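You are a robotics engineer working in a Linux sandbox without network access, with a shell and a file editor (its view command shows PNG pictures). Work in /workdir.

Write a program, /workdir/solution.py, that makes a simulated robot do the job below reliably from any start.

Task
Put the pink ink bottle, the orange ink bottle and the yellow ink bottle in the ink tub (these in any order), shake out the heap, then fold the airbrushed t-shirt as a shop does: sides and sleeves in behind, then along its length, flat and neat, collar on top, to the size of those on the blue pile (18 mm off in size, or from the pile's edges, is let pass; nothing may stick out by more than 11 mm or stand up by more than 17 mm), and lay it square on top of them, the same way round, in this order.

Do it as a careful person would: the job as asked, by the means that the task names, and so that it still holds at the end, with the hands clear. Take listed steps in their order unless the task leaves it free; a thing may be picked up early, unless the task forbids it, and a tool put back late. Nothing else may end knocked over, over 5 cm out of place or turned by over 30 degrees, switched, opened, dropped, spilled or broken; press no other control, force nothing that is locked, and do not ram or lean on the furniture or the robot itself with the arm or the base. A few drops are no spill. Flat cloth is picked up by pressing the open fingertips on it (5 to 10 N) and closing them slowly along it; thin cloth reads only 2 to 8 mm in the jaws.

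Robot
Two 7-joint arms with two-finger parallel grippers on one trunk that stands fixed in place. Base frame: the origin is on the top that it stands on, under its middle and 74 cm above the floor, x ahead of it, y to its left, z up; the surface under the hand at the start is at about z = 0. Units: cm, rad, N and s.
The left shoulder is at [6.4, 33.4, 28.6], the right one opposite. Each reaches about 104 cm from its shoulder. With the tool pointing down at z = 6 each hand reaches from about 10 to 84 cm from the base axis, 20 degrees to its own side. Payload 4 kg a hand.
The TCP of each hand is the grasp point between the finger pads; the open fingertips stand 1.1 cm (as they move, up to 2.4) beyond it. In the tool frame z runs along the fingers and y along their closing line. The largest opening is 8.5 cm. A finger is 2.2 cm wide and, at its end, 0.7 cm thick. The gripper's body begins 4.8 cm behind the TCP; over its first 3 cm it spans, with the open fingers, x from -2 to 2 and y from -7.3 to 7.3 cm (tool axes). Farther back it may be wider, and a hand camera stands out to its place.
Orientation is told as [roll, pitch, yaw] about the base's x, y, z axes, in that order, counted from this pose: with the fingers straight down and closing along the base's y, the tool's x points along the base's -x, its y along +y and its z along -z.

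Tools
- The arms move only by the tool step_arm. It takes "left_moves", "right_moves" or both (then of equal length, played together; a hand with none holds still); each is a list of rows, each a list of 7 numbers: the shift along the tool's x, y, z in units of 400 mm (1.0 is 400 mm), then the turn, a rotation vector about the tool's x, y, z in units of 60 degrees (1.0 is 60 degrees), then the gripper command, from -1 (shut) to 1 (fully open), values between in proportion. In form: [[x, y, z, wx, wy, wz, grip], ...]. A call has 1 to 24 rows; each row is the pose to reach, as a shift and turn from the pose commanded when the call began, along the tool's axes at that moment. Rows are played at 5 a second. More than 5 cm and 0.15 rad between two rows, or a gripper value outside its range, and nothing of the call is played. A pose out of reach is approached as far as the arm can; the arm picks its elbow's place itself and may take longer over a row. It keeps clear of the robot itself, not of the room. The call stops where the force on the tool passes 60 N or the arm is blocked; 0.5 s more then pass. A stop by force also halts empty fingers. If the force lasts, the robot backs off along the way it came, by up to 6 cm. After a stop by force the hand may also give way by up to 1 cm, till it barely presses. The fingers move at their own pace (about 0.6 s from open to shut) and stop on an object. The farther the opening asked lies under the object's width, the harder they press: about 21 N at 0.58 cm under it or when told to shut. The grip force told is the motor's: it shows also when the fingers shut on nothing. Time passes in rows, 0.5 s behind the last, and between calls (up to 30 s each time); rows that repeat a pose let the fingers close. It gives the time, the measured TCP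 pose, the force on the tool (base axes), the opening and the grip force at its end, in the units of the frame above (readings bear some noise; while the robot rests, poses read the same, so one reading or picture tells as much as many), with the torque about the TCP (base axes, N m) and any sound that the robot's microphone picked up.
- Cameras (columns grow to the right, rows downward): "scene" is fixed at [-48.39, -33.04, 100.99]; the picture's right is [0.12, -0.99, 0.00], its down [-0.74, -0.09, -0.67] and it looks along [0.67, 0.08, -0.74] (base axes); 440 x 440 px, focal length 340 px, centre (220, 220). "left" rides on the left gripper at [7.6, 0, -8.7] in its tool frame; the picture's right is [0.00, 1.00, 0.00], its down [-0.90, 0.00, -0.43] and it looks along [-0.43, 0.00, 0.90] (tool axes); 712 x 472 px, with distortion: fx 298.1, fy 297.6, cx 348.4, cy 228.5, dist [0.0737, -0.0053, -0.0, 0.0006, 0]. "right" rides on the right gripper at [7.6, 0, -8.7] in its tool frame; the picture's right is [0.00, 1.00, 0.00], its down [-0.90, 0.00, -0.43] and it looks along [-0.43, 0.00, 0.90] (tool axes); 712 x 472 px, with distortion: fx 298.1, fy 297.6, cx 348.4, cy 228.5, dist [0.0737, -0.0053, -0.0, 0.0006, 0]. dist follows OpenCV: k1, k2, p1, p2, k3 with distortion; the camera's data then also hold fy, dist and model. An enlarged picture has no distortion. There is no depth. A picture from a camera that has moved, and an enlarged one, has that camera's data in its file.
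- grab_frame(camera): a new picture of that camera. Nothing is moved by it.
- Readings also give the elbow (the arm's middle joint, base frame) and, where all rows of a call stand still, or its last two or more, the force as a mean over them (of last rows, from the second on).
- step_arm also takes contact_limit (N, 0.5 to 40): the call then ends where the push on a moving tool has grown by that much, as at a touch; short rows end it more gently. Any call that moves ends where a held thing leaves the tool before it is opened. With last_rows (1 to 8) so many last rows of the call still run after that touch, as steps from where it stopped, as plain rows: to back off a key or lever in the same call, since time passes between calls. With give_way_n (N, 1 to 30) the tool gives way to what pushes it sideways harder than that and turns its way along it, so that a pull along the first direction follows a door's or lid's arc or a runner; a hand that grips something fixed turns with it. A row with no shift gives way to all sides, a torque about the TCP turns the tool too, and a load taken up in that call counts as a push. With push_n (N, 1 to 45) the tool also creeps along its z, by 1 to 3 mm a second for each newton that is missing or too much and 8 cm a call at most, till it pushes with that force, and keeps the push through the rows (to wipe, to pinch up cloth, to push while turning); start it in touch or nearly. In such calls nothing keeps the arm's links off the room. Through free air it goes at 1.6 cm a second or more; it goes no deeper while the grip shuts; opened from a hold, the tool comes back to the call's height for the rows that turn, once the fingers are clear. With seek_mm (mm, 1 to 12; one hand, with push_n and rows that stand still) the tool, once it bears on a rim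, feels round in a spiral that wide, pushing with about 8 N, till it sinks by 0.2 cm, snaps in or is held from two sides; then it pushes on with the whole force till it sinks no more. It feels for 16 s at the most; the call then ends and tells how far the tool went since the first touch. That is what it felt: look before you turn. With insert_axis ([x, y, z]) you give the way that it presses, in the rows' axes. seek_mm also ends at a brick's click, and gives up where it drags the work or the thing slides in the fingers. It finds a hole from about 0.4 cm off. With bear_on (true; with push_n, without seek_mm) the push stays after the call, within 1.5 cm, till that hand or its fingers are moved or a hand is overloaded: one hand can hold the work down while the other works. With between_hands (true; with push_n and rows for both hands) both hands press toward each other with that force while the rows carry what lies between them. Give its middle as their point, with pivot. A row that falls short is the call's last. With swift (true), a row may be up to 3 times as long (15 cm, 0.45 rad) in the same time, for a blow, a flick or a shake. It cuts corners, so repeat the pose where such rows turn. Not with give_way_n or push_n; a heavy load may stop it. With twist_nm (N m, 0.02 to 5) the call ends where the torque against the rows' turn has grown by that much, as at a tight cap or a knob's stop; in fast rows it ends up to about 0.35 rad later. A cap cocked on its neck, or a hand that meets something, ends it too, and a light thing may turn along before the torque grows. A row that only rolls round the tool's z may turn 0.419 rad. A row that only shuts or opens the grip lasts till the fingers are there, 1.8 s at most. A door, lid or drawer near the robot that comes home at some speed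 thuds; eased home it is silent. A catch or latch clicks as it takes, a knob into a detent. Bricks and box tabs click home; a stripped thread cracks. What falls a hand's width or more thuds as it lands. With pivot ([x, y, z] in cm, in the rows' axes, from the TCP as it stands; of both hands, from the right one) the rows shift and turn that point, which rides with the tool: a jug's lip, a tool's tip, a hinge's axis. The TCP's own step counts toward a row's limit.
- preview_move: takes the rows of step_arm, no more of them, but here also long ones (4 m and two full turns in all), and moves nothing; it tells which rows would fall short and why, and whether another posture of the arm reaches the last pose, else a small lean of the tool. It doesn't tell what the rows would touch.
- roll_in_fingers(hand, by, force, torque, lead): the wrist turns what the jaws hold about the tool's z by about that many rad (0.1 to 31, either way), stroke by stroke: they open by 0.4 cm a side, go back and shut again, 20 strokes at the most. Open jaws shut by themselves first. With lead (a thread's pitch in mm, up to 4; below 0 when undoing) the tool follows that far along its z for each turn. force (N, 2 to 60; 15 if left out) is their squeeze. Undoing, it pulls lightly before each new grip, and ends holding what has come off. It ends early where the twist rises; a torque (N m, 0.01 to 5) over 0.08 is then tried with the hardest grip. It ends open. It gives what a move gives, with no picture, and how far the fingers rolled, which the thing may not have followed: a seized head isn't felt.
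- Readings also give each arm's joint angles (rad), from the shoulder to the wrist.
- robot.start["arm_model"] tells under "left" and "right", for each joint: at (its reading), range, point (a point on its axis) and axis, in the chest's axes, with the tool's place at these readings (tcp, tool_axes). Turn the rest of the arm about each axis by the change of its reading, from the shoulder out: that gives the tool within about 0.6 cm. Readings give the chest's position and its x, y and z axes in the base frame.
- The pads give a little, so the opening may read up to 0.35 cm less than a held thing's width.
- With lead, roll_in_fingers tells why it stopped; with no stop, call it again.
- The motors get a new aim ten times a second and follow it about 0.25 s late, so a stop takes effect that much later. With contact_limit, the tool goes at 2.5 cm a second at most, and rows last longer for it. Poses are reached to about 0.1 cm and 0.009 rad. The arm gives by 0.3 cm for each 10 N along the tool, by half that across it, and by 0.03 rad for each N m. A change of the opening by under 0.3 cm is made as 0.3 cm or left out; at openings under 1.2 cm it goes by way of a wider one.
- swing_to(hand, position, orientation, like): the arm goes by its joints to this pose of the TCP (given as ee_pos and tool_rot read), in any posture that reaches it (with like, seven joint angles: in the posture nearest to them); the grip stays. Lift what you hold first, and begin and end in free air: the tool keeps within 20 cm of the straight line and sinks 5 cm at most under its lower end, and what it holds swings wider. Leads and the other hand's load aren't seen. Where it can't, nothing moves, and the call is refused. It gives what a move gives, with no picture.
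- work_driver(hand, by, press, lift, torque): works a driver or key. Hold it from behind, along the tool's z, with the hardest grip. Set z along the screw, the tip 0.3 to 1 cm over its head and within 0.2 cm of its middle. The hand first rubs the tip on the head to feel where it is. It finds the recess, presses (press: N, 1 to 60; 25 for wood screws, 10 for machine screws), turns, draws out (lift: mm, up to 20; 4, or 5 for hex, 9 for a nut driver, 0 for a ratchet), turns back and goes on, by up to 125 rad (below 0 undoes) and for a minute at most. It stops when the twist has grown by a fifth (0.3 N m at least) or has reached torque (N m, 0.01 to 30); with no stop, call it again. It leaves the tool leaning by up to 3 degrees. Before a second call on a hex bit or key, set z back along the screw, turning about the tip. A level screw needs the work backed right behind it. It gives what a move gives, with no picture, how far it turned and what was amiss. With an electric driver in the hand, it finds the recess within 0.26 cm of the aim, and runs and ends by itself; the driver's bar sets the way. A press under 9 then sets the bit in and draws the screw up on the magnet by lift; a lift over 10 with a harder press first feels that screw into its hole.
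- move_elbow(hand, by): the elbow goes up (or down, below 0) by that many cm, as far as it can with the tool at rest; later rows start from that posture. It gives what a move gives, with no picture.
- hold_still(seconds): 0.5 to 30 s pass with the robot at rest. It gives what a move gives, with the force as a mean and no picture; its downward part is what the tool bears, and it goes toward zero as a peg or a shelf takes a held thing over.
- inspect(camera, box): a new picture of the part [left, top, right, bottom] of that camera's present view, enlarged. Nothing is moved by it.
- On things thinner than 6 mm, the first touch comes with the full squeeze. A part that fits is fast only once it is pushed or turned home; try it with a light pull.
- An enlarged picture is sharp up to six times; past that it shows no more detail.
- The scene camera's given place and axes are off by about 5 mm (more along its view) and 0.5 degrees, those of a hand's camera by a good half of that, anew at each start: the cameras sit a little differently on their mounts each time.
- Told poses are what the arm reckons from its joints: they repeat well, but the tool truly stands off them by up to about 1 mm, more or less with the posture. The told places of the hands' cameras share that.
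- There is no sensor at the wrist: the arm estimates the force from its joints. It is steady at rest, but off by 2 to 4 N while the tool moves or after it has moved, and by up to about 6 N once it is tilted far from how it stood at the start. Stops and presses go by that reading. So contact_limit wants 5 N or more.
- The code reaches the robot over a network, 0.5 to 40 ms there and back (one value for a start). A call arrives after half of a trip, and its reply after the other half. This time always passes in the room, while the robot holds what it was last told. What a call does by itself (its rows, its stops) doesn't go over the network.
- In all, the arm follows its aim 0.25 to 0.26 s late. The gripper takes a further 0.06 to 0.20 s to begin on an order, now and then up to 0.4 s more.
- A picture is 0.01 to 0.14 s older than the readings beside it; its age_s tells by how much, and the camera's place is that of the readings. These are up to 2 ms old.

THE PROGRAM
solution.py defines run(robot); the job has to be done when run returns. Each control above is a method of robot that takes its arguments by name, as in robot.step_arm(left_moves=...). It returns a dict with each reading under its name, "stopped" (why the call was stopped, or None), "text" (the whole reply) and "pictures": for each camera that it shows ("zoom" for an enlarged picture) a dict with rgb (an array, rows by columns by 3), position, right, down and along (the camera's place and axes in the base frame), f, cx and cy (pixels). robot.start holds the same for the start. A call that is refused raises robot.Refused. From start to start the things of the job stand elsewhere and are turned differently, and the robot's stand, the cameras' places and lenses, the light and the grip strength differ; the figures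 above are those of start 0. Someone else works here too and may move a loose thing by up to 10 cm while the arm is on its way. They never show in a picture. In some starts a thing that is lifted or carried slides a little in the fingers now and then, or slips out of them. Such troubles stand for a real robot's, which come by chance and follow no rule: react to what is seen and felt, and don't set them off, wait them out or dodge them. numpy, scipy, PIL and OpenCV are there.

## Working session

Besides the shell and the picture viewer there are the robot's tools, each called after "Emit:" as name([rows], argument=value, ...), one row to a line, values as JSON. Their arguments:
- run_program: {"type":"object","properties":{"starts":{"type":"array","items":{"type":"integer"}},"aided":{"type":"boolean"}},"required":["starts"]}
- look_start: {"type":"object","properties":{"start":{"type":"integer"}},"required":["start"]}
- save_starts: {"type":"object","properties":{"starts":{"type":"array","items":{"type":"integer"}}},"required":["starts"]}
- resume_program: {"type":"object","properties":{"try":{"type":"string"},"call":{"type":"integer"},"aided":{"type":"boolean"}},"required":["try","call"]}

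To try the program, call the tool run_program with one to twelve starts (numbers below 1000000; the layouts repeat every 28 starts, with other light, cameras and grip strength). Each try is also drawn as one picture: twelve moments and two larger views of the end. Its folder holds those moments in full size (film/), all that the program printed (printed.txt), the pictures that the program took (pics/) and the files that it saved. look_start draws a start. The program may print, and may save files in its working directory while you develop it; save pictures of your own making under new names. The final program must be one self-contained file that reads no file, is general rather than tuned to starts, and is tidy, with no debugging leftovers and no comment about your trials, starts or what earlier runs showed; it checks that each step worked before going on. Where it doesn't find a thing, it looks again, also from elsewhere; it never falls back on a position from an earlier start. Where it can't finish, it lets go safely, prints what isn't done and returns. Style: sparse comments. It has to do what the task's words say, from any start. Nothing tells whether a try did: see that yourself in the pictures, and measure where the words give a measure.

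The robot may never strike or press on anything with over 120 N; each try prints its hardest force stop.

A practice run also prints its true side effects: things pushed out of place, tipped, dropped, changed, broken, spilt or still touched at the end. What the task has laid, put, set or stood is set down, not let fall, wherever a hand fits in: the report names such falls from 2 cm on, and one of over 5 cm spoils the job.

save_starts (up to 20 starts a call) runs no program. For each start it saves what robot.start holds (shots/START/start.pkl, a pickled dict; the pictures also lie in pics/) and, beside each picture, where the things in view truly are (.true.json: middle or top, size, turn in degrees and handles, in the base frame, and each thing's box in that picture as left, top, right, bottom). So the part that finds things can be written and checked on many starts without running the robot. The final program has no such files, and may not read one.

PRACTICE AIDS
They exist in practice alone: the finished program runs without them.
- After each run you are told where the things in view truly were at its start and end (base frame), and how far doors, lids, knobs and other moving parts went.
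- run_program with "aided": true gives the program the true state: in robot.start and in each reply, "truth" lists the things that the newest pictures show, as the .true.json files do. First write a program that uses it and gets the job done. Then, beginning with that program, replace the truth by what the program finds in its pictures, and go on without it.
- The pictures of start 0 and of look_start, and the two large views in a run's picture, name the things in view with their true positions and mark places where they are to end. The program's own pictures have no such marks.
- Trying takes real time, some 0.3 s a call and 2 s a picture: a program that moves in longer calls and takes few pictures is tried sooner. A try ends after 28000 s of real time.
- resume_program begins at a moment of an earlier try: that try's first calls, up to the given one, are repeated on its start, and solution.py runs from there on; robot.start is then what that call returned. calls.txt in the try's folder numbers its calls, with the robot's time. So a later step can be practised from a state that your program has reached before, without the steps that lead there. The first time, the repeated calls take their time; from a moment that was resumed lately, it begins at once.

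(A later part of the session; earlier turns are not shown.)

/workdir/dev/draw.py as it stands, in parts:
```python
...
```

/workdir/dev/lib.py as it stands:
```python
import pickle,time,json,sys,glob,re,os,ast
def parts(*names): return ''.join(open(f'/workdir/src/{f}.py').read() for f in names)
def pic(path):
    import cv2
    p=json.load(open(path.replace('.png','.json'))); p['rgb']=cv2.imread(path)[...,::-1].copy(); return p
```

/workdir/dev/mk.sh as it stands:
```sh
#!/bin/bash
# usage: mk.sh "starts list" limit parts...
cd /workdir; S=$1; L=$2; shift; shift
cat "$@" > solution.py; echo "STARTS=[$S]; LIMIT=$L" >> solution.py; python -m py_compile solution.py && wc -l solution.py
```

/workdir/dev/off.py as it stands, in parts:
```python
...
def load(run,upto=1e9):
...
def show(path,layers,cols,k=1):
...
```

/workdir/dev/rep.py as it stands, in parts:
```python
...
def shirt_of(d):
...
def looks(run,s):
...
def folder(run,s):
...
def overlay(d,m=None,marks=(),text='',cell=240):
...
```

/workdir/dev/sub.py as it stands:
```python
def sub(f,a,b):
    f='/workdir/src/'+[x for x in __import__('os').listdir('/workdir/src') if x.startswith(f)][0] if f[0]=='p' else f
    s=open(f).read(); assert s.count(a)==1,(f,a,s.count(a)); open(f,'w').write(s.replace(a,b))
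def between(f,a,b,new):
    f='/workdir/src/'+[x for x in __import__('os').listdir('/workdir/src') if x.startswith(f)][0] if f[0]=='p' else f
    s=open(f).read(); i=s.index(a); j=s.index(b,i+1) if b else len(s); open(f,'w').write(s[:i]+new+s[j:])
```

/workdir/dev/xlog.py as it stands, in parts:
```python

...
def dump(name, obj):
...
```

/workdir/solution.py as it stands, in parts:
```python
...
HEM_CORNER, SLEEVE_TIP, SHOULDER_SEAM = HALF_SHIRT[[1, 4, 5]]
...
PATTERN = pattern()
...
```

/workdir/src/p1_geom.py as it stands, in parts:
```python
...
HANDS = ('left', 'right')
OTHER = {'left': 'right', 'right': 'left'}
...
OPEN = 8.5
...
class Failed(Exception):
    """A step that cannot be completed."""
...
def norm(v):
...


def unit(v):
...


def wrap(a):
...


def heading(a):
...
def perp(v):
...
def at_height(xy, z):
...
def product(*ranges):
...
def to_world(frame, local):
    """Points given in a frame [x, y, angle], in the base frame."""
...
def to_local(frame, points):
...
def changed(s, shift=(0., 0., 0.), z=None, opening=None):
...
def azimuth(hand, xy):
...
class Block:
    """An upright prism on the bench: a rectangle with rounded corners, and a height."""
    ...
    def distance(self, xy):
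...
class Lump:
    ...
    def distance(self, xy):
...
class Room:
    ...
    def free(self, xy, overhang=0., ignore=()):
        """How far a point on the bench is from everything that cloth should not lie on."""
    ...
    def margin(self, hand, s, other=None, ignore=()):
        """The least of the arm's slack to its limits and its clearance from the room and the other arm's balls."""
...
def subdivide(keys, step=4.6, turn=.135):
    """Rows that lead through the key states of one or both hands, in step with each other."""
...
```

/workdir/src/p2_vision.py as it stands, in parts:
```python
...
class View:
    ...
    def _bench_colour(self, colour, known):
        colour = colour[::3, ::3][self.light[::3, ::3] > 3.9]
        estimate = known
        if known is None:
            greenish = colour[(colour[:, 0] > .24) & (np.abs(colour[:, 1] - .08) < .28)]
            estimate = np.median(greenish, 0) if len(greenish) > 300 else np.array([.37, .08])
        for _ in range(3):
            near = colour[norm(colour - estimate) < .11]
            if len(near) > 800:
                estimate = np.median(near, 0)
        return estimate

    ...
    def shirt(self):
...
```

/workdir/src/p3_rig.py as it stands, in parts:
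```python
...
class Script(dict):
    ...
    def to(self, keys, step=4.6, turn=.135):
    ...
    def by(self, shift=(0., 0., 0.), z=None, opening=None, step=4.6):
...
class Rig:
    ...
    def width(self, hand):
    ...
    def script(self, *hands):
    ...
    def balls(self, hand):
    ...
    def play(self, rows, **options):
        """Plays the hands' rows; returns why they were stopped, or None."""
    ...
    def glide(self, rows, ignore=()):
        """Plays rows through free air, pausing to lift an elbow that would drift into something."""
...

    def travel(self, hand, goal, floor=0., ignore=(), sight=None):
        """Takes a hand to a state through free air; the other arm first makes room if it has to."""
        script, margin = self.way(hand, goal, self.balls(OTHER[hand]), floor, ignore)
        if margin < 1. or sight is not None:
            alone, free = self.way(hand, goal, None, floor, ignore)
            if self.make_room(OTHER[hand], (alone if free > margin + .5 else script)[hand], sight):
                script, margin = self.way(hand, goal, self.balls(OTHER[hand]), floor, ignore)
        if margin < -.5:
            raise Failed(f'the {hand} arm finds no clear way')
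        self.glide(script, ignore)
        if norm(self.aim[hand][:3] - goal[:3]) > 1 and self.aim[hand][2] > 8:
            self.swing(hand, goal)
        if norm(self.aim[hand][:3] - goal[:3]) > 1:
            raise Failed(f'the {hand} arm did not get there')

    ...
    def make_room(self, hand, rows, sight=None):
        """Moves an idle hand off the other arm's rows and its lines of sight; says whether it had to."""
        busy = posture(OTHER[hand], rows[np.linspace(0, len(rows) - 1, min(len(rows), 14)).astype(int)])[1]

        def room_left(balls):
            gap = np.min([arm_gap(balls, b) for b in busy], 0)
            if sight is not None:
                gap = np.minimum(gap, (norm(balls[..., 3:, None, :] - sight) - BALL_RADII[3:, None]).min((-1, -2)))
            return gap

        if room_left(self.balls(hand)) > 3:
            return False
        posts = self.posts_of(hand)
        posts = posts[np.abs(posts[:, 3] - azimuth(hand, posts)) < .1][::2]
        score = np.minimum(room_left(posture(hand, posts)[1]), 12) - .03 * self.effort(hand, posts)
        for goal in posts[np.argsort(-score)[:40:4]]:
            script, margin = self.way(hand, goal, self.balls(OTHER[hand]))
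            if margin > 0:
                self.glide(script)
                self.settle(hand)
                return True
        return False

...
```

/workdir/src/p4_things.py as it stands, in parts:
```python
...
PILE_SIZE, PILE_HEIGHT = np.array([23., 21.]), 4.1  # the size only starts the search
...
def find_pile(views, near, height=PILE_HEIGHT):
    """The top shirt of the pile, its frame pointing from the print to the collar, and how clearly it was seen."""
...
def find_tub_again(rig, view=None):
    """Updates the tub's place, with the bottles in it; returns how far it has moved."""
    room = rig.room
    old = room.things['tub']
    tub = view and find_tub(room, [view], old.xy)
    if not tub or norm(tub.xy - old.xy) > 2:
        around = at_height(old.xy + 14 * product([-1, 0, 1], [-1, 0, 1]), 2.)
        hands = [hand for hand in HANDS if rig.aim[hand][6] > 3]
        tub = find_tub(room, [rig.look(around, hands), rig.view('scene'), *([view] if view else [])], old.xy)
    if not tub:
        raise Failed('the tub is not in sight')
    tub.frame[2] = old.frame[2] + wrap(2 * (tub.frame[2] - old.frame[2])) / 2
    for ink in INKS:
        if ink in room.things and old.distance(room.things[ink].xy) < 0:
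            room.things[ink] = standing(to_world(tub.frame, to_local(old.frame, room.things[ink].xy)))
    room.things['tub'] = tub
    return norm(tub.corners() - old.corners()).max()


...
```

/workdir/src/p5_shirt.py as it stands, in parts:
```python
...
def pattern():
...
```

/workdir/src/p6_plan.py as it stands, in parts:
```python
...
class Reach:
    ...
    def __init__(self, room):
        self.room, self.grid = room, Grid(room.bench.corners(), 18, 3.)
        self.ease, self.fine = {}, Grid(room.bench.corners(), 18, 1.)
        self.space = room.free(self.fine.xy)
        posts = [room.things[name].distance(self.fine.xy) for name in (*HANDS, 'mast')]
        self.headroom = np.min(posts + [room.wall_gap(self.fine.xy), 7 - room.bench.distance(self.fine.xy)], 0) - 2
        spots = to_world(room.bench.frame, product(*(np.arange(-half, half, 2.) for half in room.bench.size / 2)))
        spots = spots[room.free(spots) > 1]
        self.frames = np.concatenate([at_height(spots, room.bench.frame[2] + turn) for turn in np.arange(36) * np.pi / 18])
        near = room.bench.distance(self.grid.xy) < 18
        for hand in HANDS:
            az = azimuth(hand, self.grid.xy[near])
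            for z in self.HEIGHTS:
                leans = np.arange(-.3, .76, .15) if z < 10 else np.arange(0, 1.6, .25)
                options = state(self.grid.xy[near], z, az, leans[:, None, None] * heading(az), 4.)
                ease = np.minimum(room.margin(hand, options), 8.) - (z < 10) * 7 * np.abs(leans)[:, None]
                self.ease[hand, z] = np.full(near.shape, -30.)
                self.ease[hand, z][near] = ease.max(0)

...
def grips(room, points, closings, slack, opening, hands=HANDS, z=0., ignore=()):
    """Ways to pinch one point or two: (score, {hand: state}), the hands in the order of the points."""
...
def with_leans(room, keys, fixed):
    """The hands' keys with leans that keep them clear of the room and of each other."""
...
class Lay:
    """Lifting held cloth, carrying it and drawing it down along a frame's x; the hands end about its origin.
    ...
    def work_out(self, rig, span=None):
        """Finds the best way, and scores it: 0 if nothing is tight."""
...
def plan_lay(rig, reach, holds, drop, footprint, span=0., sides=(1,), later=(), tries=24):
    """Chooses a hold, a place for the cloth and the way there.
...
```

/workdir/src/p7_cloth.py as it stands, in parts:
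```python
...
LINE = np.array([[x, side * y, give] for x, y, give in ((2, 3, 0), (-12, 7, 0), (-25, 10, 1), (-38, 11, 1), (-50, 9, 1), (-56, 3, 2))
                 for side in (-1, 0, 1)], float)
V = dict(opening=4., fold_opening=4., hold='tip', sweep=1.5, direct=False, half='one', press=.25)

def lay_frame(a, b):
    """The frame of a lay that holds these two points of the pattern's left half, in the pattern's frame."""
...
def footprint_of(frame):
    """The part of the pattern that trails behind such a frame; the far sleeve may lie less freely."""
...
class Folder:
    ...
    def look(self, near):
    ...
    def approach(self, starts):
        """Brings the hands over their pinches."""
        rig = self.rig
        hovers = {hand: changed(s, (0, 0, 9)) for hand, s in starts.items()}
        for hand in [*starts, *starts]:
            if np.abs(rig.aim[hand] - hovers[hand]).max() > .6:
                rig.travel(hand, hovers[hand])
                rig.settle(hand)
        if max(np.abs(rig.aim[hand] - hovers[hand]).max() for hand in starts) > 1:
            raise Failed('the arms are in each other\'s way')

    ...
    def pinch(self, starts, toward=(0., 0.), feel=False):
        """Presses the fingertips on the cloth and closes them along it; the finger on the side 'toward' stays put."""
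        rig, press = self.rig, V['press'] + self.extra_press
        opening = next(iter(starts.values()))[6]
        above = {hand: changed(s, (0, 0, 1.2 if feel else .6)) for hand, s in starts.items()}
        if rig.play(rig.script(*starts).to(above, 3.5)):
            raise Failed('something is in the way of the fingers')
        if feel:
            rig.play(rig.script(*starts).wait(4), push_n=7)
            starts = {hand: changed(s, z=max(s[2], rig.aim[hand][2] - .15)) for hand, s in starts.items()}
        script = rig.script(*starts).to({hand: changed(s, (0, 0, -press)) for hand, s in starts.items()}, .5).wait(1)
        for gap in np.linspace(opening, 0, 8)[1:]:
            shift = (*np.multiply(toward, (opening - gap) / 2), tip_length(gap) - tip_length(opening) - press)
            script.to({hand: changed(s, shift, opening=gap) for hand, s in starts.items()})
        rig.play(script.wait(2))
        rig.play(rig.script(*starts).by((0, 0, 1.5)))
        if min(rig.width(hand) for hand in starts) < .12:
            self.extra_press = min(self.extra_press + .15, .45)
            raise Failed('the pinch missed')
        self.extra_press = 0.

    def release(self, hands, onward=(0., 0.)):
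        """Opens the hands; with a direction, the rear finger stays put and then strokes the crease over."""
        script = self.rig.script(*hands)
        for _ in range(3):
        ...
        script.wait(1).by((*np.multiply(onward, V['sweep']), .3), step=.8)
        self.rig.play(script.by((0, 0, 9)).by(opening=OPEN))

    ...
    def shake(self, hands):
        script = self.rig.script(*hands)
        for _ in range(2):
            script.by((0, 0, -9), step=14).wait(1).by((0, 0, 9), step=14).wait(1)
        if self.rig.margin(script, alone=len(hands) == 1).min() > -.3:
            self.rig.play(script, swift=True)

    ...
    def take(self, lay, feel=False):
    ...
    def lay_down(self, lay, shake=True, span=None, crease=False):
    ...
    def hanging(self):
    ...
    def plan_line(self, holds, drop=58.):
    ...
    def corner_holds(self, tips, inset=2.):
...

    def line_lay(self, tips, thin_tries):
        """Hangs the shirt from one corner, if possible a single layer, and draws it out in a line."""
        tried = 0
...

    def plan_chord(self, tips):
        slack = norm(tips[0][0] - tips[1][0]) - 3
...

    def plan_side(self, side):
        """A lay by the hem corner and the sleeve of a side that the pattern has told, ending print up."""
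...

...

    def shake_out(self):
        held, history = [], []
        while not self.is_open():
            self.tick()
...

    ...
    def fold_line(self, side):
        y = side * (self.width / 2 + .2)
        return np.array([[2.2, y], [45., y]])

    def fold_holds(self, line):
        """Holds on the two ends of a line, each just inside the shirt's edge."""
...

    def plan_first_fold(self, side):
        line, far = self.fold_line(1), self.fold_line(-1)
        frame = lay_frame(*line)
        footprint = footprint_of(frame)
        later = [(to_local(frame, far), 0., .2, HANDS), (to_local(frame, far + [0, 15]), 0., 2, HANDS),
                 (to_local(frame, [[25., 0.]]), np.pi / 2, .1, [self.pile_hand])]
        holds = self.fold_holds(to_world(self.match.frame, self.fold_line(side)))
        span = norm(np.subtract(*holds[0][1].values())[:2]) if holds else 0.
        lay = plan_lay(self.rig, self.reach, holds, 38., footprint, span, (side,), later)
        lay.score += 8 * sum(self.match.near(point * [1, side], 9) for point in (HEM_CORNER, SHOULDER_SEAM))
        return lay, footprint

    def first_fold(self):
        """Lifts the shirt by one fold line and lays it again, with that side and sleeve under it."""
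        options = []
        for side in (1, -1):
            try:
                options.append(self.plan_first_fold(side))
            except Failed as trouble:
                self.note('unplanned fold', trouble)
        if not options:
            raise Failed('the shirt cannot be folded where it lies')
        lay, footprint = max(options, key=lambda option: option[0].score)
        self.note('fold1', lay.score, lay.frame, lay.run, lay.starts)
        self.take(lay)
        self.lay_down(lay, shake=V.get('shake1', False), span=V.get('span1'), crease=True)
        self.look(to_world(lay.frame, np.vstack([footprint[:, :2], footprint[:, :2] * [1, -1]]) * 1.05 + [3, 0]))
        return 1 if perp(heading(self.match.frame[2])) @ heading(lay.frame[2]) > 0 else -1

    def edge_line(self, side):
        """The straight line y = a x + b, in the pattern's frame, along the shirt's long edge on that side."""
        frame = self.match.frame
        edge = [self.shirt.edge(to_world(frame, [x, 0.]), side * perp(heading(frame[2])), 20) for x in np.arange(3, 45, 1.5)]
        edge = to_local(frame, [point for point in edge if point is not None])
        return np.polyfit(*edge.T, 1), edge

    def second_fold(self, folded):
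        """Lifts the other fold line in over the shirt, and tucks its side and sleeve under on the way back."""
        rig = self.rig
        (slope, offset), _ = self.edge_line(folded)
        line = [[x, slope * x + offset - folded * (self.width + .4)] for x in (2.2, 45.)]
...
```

View /tmp/a.png

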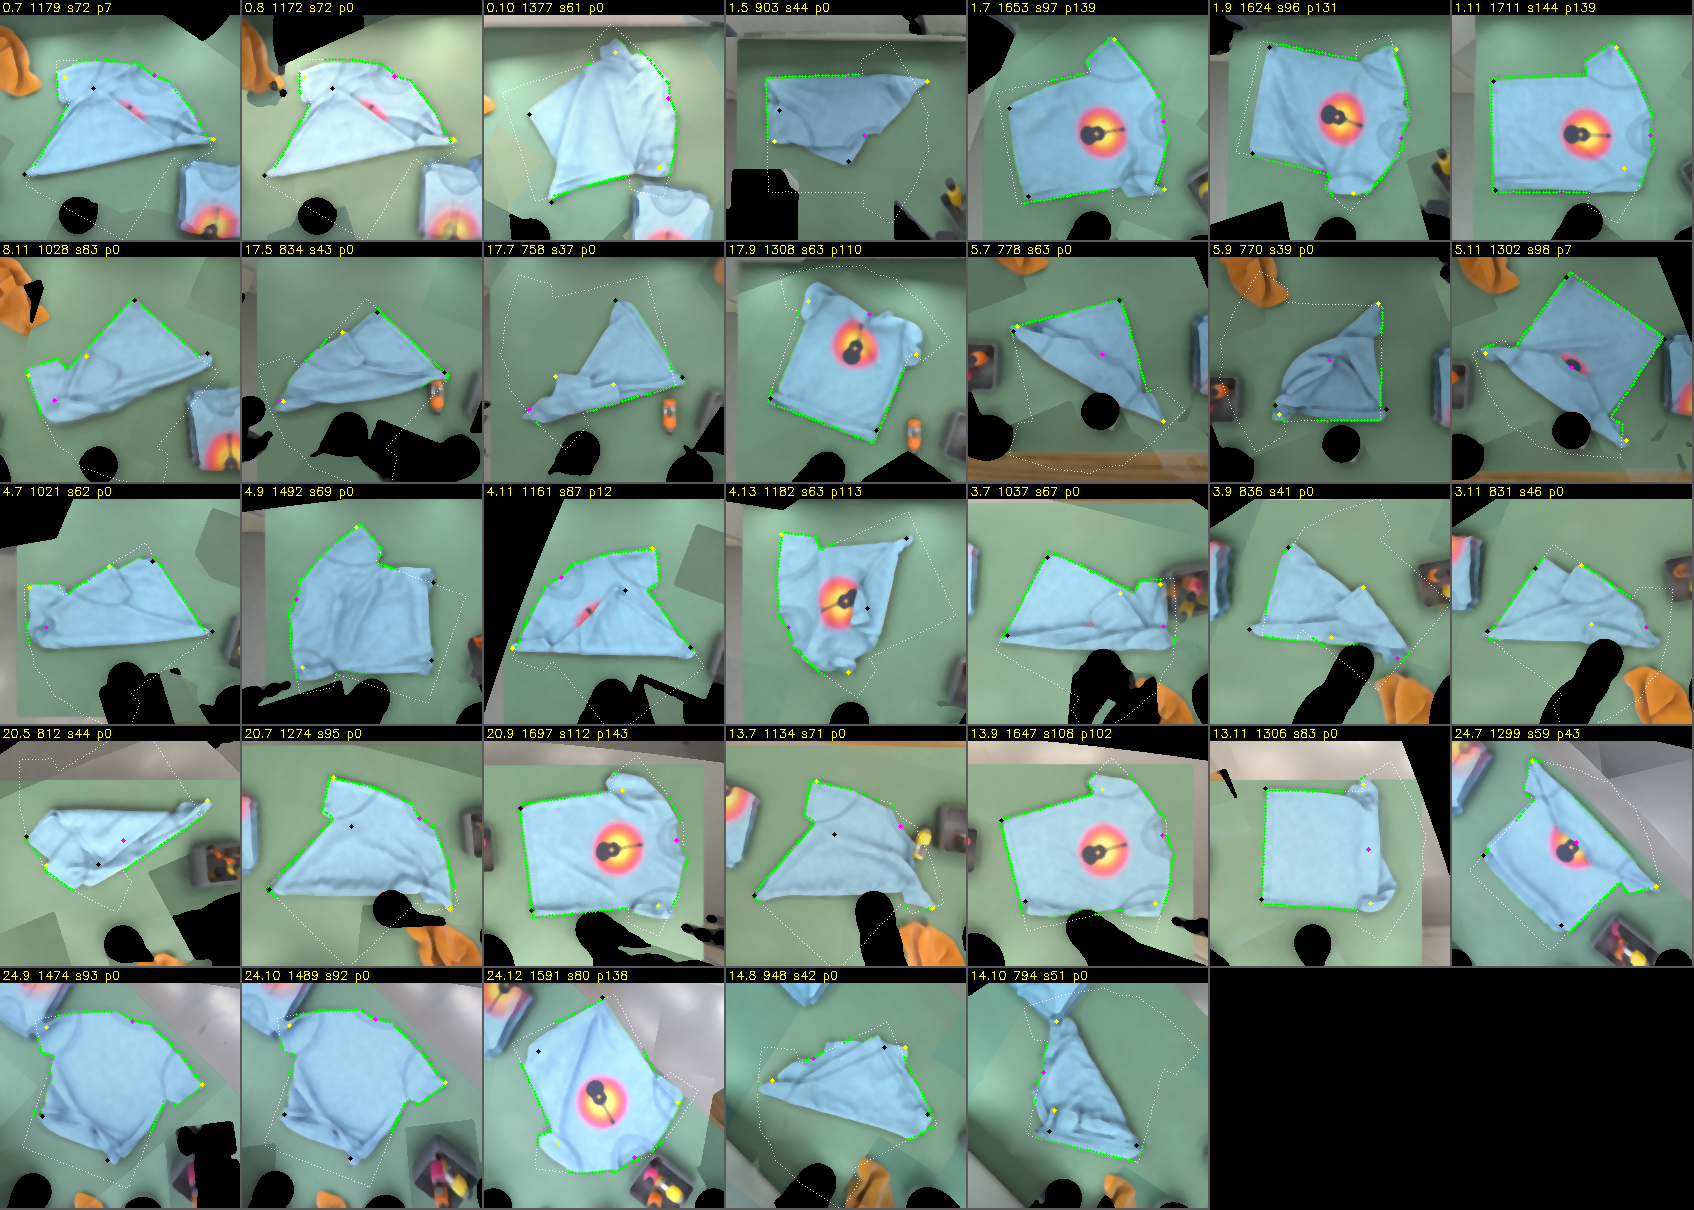

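```bash
cd /workdir; cat > /tmp/ed.py <<'EOF'
exec(open('/workdir/dev/sub.py').read())
sub('p3',"""            script, margin = self.way(hand, goal, self.balls(OTHER[hand]))
            if margin > 0:""","""            script, margin = self.way(hand, changed(goal, opening=OPEN * (self.aim[hand][6] > 1)), self.balls(OTHER[hand]))
            if margin > 0:""")
sub('p3',"def travel(self, hand, goal, floor=0., ignore=(), sight=None):","def travel(self, hand, goal, floor=0., ignore=(), sight=None, gap=1.):")
sub('p3',"if margin < 1. or sight is not None:","if margin < gap or sight is not None:")
sub('p4',"""    tub.frame[2] = old.frame[2] + wrap(2 * (tub.frame[2] - old.frame[2])) / 2
""","""    if norm(tub.xy - old.xy) < 2:
        return 0.
    tub.frame[2] = old.frame[2] + wrap(2 * (tub.frame[2] - old.frame[2])) / 2
""")
sub('p6',"""        self.space = room.free(self.fine.xy)
        posts = [room.things[name].distance(self.fine.xy) for name in (*HANDS, 'mast')]
""","""        posts = [room.things[name].distance(self.fine.xy) for name in (*HANDS, 'mast')]
        self.space = np.minimum(room.free(self.fine.xy), np.min(posts, 0) - 2)
""")
sub('p7',"V = dict(opening=4., fold_opening=4., hold='tip', sweep=1.5, direct=False, half='one', press=.25)","V = dict(opening=4., fold_opening=4., sweep=1.5, direct=False, half='one', press=.25, open=120, steps=3)\nLAYER = .17")
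sub('p7',"""        for hand in [*starts, *starts]:
            if np.abs(rig.aim[hand] - hovers[hand]).max() > .6:
                rig.travel(hand, hovers[hand])""","""        for i, hand in enumerate([*starts, *starts]):
            if np.abs(rig.aim[hand] - hovers[hand]).max() > .6:
                rig.travel(hand, hovers[hand], gap=-.4 if i else 1.)""")
sub('p7',"for gap in np.linspace(opening, 0, 8)[1:]:","for gap in [*np.linspace(opening, 1.5, V['steps'])[1:], 0.]:")
sub('p7',"""        for _ in range(3):
            script.to({hand: changed(s, np.multiply(onward, .75), opening=s[6] + 1.5) for hand, s in script.last.items()})
""","""        for _ in range(2):
            script.to({hand: changed(s, np.multiply(onward, 1.1), opening=s[6] + 2.2) for hand, s in script.last.items()})
""")
sub('p7',"self.rig.play(script.by((0, 0, 9)).by(opening=OPEN))","self.rig.play(script.by((0, 0, 4)).by((0, 0, 4.5), opening=OPEN))")
between('p7',"    def line_lay(","    def plan_chord(",'''    def line_lay(self, tips):
        """Hangs the shirt from one corner and draws it out in a line."""
        for tip in tips:
            try:
                lay = self.plan_line(self.corner_holds([tip]), 58. if self.shirt.area > 400 else 52.)
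            except Failed:
                continue
            self.take(lay, feel=self.shirt.area < 520)
            self.note('line', tip[0], self.rig.width(*lay.starts))
            self.lay_down(lay)
            self.look(to_world(lay.frame, LINE[:, :2] * 1.1))
            return [lay.frame[:2]]
        raise Failed('no corner of the shirt can be taken')

''')
between('p7',"    def plan_side(","    def shake_out(",'''    def corner_at(self, point, within):
        """The corner of the outline that stands for a corner of the pattern."""
        place = to_world(self.match.frame, point)
        tip = min(self.shirt.tips(), key=lambda tip: norm(tip[0] - place) + 15 * tip[2])
        if norm(tip[0] - place) > within:
            raise Failed('that corner does not show')
        return tip

    def plan_side(self, side, by_shoulder):
        """A lay by the hem corner and the shoulder or sleeve of one side, that ends with the print up."""
        match = self.match
        tips, a = [self.corner_at(HEM_CORNER * [1, side], 12.)], HEM_CORNER + [1.4, -1.4]
        if by_shoulder:
            b, inward = SHOULDER_SEAM + [-2., -.6], heading(match.frame[2] - side * 2.85)
            edge = self.shirt.edge(to_world(match.frame, SHOULDER_SEAM * [1, side]) + 4 * inward, -inward, 7.)
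            if edge is None or match.near([46, 11 * side], 5) < .5:
                raise Failed('that shoulder does not show')
            tips.append((edge, inward, .5))
        else:
            b = SLEEVE_TIP + [-.2, -2.]
            tips.append(self.corner_at(SLEEVE_TIP * [1, side], 11.))
        frame = lay_frame(a, b)
        footprint = footprint_of(frame)
        later = [(to_local(frame, self.fold_line(-1)), np.pi / 2 - frame[2], .25, HANDS)]
        lay = plan_lay(self.rig, self.reach, self.corner_holds(tips), -footprint[:, 0].min(), footprint, norm(a - b),
                       (side if match.print_seen > 2 else -side,), later)
        lay.score += 5 * sum(match.near(point * [1, side], 7) for point in (HEM_CORNER, b)) + 8 * by_shoulder
        return lay, footprint, norm(a - b) + .5

    def best_of(self, plan, choices):
        options = []
        for choice in choices:
            try:
                options.append(plan(*choice))
            except Failed as trouble:
                self.note('unplanned', plan.__name__, trouble)
        return max(options, key=lambda option: option[0].score, default=None)

    def two_hand_lay(self, lay, footprint, span):
        """Returns where the hands let go."""
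        self.note('lay', lay.score, lay.frame, lay.run, lay.drop, span, lay.starts)
        self.take(lay)
        self.lay_down(lay, span=span)
        ends = [self.rig.aim[hand][:2].copy() for hand in lay.starts]
        self.look(to_world(lay.frame, np.vstack([footprint[:, :2], footprint[:, :2] * [1, -1]]) * 1.05 + [2, 0]))
        return ends

    def is_open(self):
        return self.match.score > V['open'] and self.match.print_seen > 70 and self.shirt.area > .85 * PATTERN.area

    def next_lay(self, held, history):
        """The two-handed lay that opens the shirt further, if there is one; held is where the hands last let go."""
        tips = self.shirt.tips()
        near = [min(tips, key=lambda tip: norm(tip[0] - end) + 15 * tip[2]) for end in held]
        if self.match.score > 56 and history[-4:] != ['side'] * 4:
            plan = self.best_of(self.plan_side, itertools.product((1, -1), (True, False)))
            if plan:
                return 'side', plan
        pairs = []
        if len(held) == 2 and self.shirt.area > 650 and history[-3:] != ['chord'] * 3:
            across = perp(unit(held[0] - held[1]))
            apex = max(tips, key=lambda tip: abs((tip[0] - held[0]) @ across) - 20 * tip[2])
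            if abs((apex[0] - held[0]) @ across) > 16:
                pairs = [[tip, apex] for tip in near[::-1] if norm(tip[0] - apex[0]) > 24]
        if len(held) == 1 and (V['direct'] or history[-2:] == ['line'] * 2):
            far = max(tips, key=lambda tip: norm(tip[0] - held[0]) - 25 * tip[2])
            pairs = [[near[0], far]] if norm(far[0] - near[0][0]) > 43 else []
        for pair in pairs:
            plan = self.best_of(self.plan_chord, [[pair]])
            if plan:
                return 'chord', plan
        return 'line', None

    def unfold_step(self, held, history):
        kind, plan = self.next_lay(held, history)
        if plan:
            return kind, self.two_hand_lay(*plan)
        tips = self.shirt.tips()
        if len(held) == 1:
            tips.sort(key=lambda tip: 25 * tip[2] - norm(tip[0] - held[0]))
        else:
            tips.sort(key=lambda tip: tip[2] + .2 * self.rng.random())
        return kind, self.line_lay(tips)

''')
sub('p7',"""    def shake_out(self):
        held, history = [], []
        while not self.is_open():""","""    def shake_out(self, again=False):
        held, history = [], []
        while not self.is_open() or again and not history:""")
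sub('p7',"return np.array([[2.2, y], [45., y]])","return np.array([[2., y], [43.6, y]])")
between('p7',"    def plan_first_fold(",None,'''    def plan_first_fold(self, side):
        line, far = self.fold_line(1), self.fold_line(-1)
        frame = lay_frame(*line)
        footprint = footprint_of(frame)
        later = [(to_local(frame, far), 0., .2, HANDS), (to_local(frame, far + [0, 15]), 0., 2, HANDS),
                 (to_local(frame, [[24., 0.]]), np.pi / 2, .1, [self.pile_hand])]
        if V['half'] != 'one':
            later[2] = (to_local(frame, [[24., 8.], [24., -8.]]), np.pi / 2, .1, HANDS)
        holds = self.fold_holds(to_world(self.match.frame, self.fold_line(side)))
        span = norm(np.subtract(*holds[0][1].values())[:2]) if holds else 0.
        lay = plan_lay(self.rig, self.reach, holds, 38., footprint, span, (side,), later)
        lay.score += 8 * sum(self.match.near(point * [1, side], 9) for point in (HEM_CORNER, SHOULDER_SEAM, SLEEVE_TIP))
        return lay, footprint, span

    def first_fold(self):
        """Lifts the shirt by one fold line and lays it again, with that side and sleeve under it."""
        plan = self.best_of(self.plan_first_fold, [[1], [-1]])
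        if not plan:
            raise Failed('the shirt cannot be folded where it lies')
        lay, footprint, span = plan
        self.note('fold1', lay.score, lay.frame, lay.run, span, lay.starts)
        self.take(lay)
        self.lay_down(lay, shake=V.get('shake1', False), span=V.get('span1') and span + V['span1'], crease=True)
        self.look(to_world(lay.frame, np.vstack([footprint[:, :2], footprint[:, :2] * [1, -1]]) * 1.05 + [3, 0]))
        if self.match.score < 70 or self.match.print_seen < 70:
            raise Failed('the first fold went wrong')
        return 1 if perp(heading(self.match.frame[2])) @ heading(lay.frame[2]) > 0 else -1

    def edge_line(self, frame, side, length):
        """The straight line y = a x + b, in the frame, along the shirt's long edge on that side."""
        edge = [self.shirt.edge(to_world(frame, [x, 0.]), side * perp(heading(frame[2])), 20) for x in np.arange(3, length - 5, 1.)]
        edge = [point for point in edge if point is not None]
        if len(edge) < 8:
            raise Failed('the shirt is out of shape')
        return np.polyfit(*to_local(frame, edge).T, 1)

    def second_fold(self, folded):
        """Lifts the other fold line in over the shirt, and tucks its side and sleeve under on the way back."""
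        rig, frame = self.rig, self.match.frame
        slope, offset = self.edge_line(frame, folded, 48.)
        line = to_world(frame, [[x, slope * x + offset - folded * (self.width + .4)] for x in (2., 43.6)])
        inward = folded * perp(unit(line[1] - line[0]))
        rest = V['fold_opening'] / 2
        path = [(rest, 4), (rest + 1.5, 7), (8, 12.5), (16, 18.5), *V.get('down', [(11.5, 15.5), (7, 10.5), (rest + 1.5, 5)]), (rest + .3 - V.get('over', 0), 3.)]
        options = []
        for score, starts in self.fold_holds(line):
            keys = {hand: [s] + [changed(s, step * inward, z, 0.) for step, z in path] for hand, s in starts.items()}
            keys = with_leans(self.room, keys, (0, 1, -1))
            options.append((score + 2 * min(rig.margin(subdivide(keys)).min() - 2, 0), starts, keys))
        if not options:
            raise Failed('the second fold is out of reach')
        score, starts, keys = max(options, key=lambda option: option[0])
        self.note('fold2', score, slope, offset, starts)
        self.approach(starts)
        self.pinch(starts, inward)
        rig.glide(rig.script(*starts).to({hand: k[1:5] for hand, k in keys.items()}, 3.))
        self.hanging()
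        rig.glide(rig.script(*starts).to({hand: k[5:] for hand, k in keys.items()}, 2.))
        self.release(starts, -inward)
        self.look(to_world(frame, product([-3, 25, 53], [-14, 14])))
        return self.measure(frame, 48.)

    def measure(self, frame, length):
        """The folded shirt that lies about along the frame's x, as a block that points to its collar."""
        sides = np.array([self.edge_line(frame, side, length) for side in (1, -1)])
        slope, offset = sides.mean(0)
        frame = np.array([*to_world(frame, [0, offset]), frame[2] + np.arctan(slope)])
        local = to_local(frame, self.shirt.outline)
        inner = local[np.abs(local[:, 1]) < 8, 0]
        foot, collar = np.median(inner[inner < length / 2]), np.percentile(inner[inner > length / 2], 85)
        block = Block([*to_world(frame, [(foot + collar) / 2, 0]), frame[2]], [collar - foot, (sides[0] - sides[1]) @ [length / 2, 1]], 3.)
        self.note('measured', block.frame, block.size, 'taper', (sides[0] - sides[1])[0] * length, 'out', block.distance(self.shirt.outline).max())
        return block

    def half_fold(self, strip):
        """Lifts the strip by both edges at its middle and lays it with the hem half under the collar half."""
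        x, y = -V.get('half_shift', .5), strip.size[1] / 2 - 2.4
        holds = grips(self.room, to_world(strip.frame, [[x, -y], [x, y]]), [strip.frame[2]] * 2, .1, V['fold_opening'], z=LAYER)
        footprint = product([2, -8, -16, -25], [-11, 0, 11], [0])
        later = [([[-21. * (V['half'] == 'collar'), 0.]], 0., .1, [self.pile_hand])]
        lay = plan_lay(self.rig, self.reach, holds, 25., footprint, 2 * y, (1,), later)
        self.note('half', lay.score, lay.frame, lay.run, lay.starts)
        self.take(lay)
        self.lay_down(lay, shake=False, crease=True)
        self.look(to_world(lay.frame, product([6, -28], [-15, 15])))
        return self.measure(np.array([*to_world(lay.frame, [2, 0]), lay.frame[2] + np.pi]), 24.)

    def look_at_pile(self):
        pile = self.room.things['pile']
        return self.rig.look(at_height(to_world(pile.frame, 15 * product([-1, 0, 1], [-1, 0, 1])), 3.), [self.pile_hand])

    def see_pile(self):
        for _ in range(2):
            old = self.room.things['pile']
            pile, match = find_pile([self.look_at_pile()], old.xy)
            self.room.things['pile'] = pile
            if match > .5 and norm(pile.xy - old.xy) < 3:
                return pile
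        raise Failed('the pile is not in sight')

    def plan_move(self, point, drag, frame, level, drop, z):
        """A one-hand lay of the shirt, held by a crease at the point that leads in the direction drag."""
        options = []
        for score, starts in grips(self.room, [point], [drag], .1, V['fold_opening'], [self.pile_hand], z, ['pile']):
            (hand, s), = starts.items()
            turn = azimuth(hand, frame) + wrap(s[3] + frame[2] - drag - azimuth(hand, frame)) - s[3]
            lay = Lay(starts, frame, turn, drop, drop + V.get('run', 3), level)
            lay.score = score + lay.work_out(self.rig) - .5 * abs(turn)
            options.append(lay)
        if not options or max(lay.score for lay in options) < -40:
            raise Failed('the shirt cannot be brought to the pile')
        return max(options, key=lambda lay: lay.score)

    def onto_pile(self, shirt, pile, how, level=0.):
        """Takes the shirt by one hand and draws it down on the pile."""
        point, way, end, z = {'one': (-.5, -1, 2., 0.), 'edge': (1.4 - shirt.size[0] / 2, -1, 2.4, LAYER),
                              'collar': (shirt.size[0] / 2 - 3.2, 1, 3., LAYER)}[how]
        place = np.array([*to_world(pile.frame, [way * (pile.size[0] / 2 - end), 0.]), pile.frame[2] + np.pi * (way < 0)])
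        lay = self.plan_move(to_world(shirt.frame, [point, 0.]), shirt.frame[2] + np.pi * (way < 0), place, PILE_HEIGHT + .3, 23., z + level)
        self.note('move', how, lay.score, lay.frame, lay.turn, lay.starts)
        if level:
            self.approach(lay.starts)
            self.pinch(lay.starts, feel=True)
        else:
            self.take(lay)
        self.lay_down(lay, shake=False, crease=True)
        return self.look_at_pile()
''')
EOF
python /tmp/ed.py; cat > dev/t_a.py <<'EOF'
exec(open('dev/rep.py').read())
L=[]; print(PATTERN.area)
for s in map(int,sys.argv[1:]):
    rig,f=folder('007',s)
    for d in looks('007',s):
        f.shirt=sh=shirt_of(d)
        if sh.area<740: continue
        f.match=m=sh.match(); t=time.time()
        if m.score<56: continue
        if f.is_open(): kind,plan='fold',f.best_of(f.plan_first_fold,[[1],[-1]])
        else: kind,plan=f.next_lay([],[])
        txt=f's{m.score:.0f} {kind}'+(f' {plan[0].score:.0f} r{plan[0].run:.0f}/{plan[0].drop:.0f}' if plan else '')
        print(d['name'],txt,rig.tab(plan[0].frame) if plan else '',round(time.time()-t),flush=True)
        L.append(overlay(d,m,list(plan[0].starts.values()) if plan else (),txt))
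pickle.dump(L,open(f'/tmp/L{sys.argv[1]}.pkl','wb'))
EOF
(python dev/t_a.py 0 1 8 17 5 4 & python dev/t_a.py 3 20 13 24 14; wait) ; python - <<'EOF'
exec(open('/workdir/dev/rep.py').read())
show('/tmp/a.png',pickle.load(open('/tmp/L0.pkl','rb'))+pickle.load(open('/tmp/L3.pkl','rb')),7)
EOF
```

```text
1820.8125
3.7 s67 side 4 r39/51 [131.5  38. ] 0
1820.8125
0.7 s72 side 14 r32/42 [128.  14.] 6
20.7 s95 side 20 r32/42 [58.  41.5] 1
0.8 s72 side 13 r32/42 [44. 42.] 4
20.9 s112 side 24 r32/42 [132.   73.5] 4
0.10 s61 side 16 r32/42 [44. 42.] 1
13.7 s71 side 18 r32/42 [127.5  43. ] 1
13.9 s108 side 25 r32/42 [131.5  73. ] 3
1.7 s97 side 23 r45/42 [136.  56.] 3
13.11 s83 side 11 r39/51 [131.5  37. ] 1
1.9 s96 side 26 r45/42 [136.  56.] 2
1.11 s144 fold 33 r41/38 [120.  16.] 3
24.7 s59 side 6 r39/51 [52.2 38.4] 2
8.11 s83 side 17 r39/51 [128.  52.] 1
24.9 s93 side 18 r45/42 [54.2 76.4] 5
24.10 s92 side 16 r32/42 [54.2 74.4] 4
24.12 s80 line  0
17.9 s63 line  0
5.7 s63 side 9 r54/51 [54. 62.] 1
5.11 s98 side 9 r39/51 [132.  14.] 3
4.7 s62 side 13 r54/51 [130.  60.] 0
4.9 s69 side 23 r45/42 [132.  12.] 2
4.11 s87 side 24 r45/42 [132.  12.] 1
4.13 s63 side 21 r45/42 [132.  12.] 1
```

View /tmp/a.png

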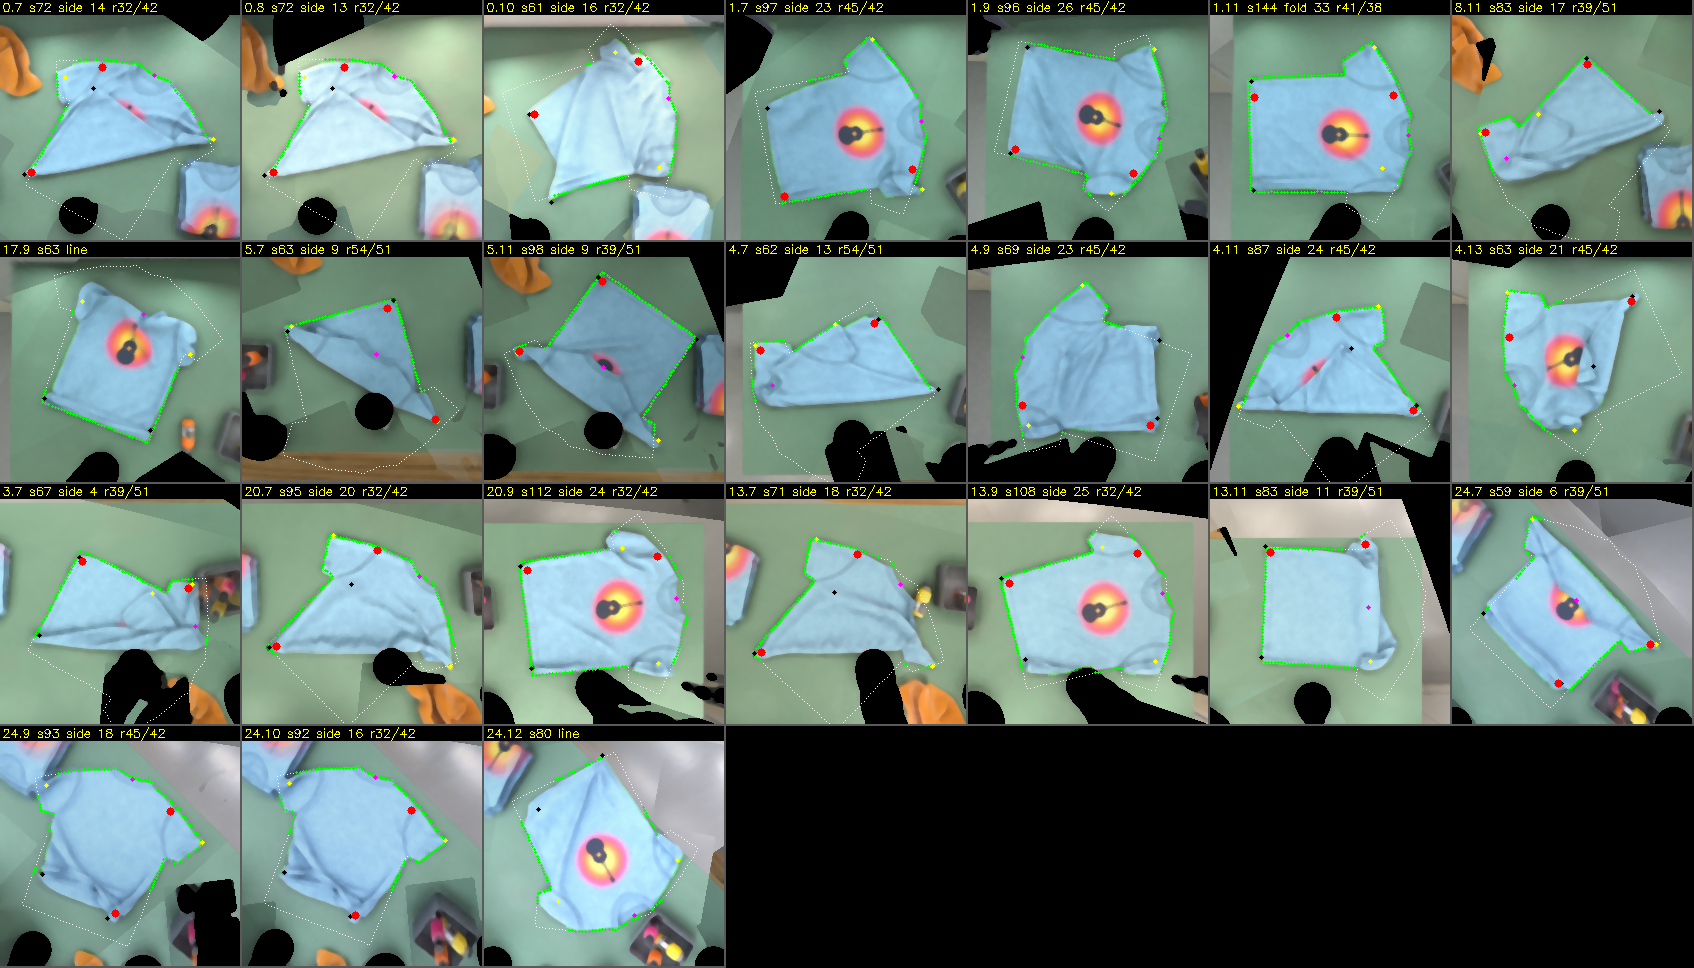

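```bash
cd /workdir && ls src dev && wc -l src/* && cat dev/b.sh && cat dev/e5.py
```

```text
dev:
b.sh
base0.py
col.py
draw.py
e1.py
e2.py
e3.py
e4.py
e5.py
fake.py
k0.py
kin0.py
lib.py
load.txt
looks.py
maps.png
maps.py
mast.py
mk.sh
off.py
rep.py
sheet.py
sheet0.png
sheet1.png
sheet2.png
sub.py
t.png
t2.png
t_a.py
t_b0.py
t_b1.py
t_bench.py
t_cal.py
t_cal2.py
t_cl.py
t_feas.py
t_follow.py
t_ik.py
t_plan.py
t_sh.py
t_th0.py
t_th1.py
t_th2.py
tab.py
tile.py
tr.py
u.py
xlog.py

src:
p1_geom.py
p2_vision.py
p3_rig.py
p4_things.py
p5_shirt.py
p6_plan.py
p7_cloth.py
  303 src/p1_geom.py
  233 src/p2_vision.py
  300 src/p3_rig.py
  274 src/p4_things.py
  152 src/p5_shirt.py
  241 src/p6_plan.py
  439 src/p7_cloth.py
 1942 total
#!/bin/bash
cd /workdir; dev/mk.sh "$1" $2 src/p[1-9]*.py dev/xlog.py dev/draw.py ${3:-dev/e5.py}
import os, re
class TimeUp(BaseException): pass
K = int(re.search(r'start(\d+)', os.getcwd()).group(1)); NP = [0]
def _note(self, *a): say('##', f'R={time.time()-T0:.0f}', *a)
def _tick(self):
    if time.time() - T0 > LIMIT: raise TimeUp()
Folder.note, Folder.tick = _note, _tick
def shirt_truth(rig):
    t = truth(rig, 'airbrushed t-shirt'); return t[0] if t else None
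def save(name, im): NP[0] += 1; cv2.imwrite(f'x{NP[0]:02d}_{name}.png', im[..., ::-1])
_look = Folder.look
def _look2(self, near):
    _look(self, near); t = shirt_truth(self.rig); m = self.match
    say('## LOOK', NP[0] + 1, f'call {NCALL[0]} area {self.shirt.area:.0f} score {m.score:.0f} print {m.print_seen:.0f} frame', m.frame, {k: t.get(k) for k in ('own_corners', 'neck', 'lies_open', 'top_z', 'size')} if t else None)
    save('look', draw(self.shirt, m, t if t and 'own_corners' in t else None, f'{K}.{NP[0]+1} {self.shirt.area:.0f} s{m.score:.0f} p{m.print_seen:.0f} R{time.time()-T0:.0f}'))
    dump(f'x{NP[0]:02d}', dict(outline=self.shirt.outline, printed=self.shirt.printed, frame=m.frame, truth=t, call=NCALL[0]))
Folder.look = _look2
def _hanging(self):
    save('hang', self.rig.view('scene').rgb)
Folder.hanging = _hanging
def run(robot):
    rig = Rig(robot)
    V.update(VARIANTS[STARTS.index(K) % len(VARIANTS)] if K in STARTS else {}); say('## V', V)
    try:
        look_round(rig)
        say('## THINGS', {k: (v.xy.round(1).tolist()) for k, v in rig.room.things.items()})
        dump('room', {k: v.__dict__ for k, v in [*rig.room.things.items(), ('bench', rig.room.bench)]})
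        try: tidy_bottles(rig)
        except Failed as e: say('## BOTTLES FAILED', e)
        say('## BOTTLES DONE', f'R={time.time()-T0:.0f}', NCALL[0])
        f = Folder(rig)
        while True:
            f.shake_out(); say('## OPEN', NCALL[0])
            try:
                f.tick(); side = f.first_fold(); say('## FOLD1', NCALL[0])
                f.tick(); frame = f.second_fold(side); say('## FOLD2', NCALL[0])
                f.tick(); view = f.onto_pile(frame); say('## PLACED', NCALL[0], shirt_truth(rig))
                save('end', view.rgb); print('placed'); break
            except Failed as e:
                say('## fold trouble', e); f.recover()
    except TimeUp: say('## TIME UP'); print('time up')
    except Exception as e:
        say(traceback.format_exc()); print('error', repr(e)[:150])
VARIANTS = [dict(), dict(direct=True), dict(hold='shoulder'), dict(direct=True, hold='shoulder', fold_opening=3.)]
```

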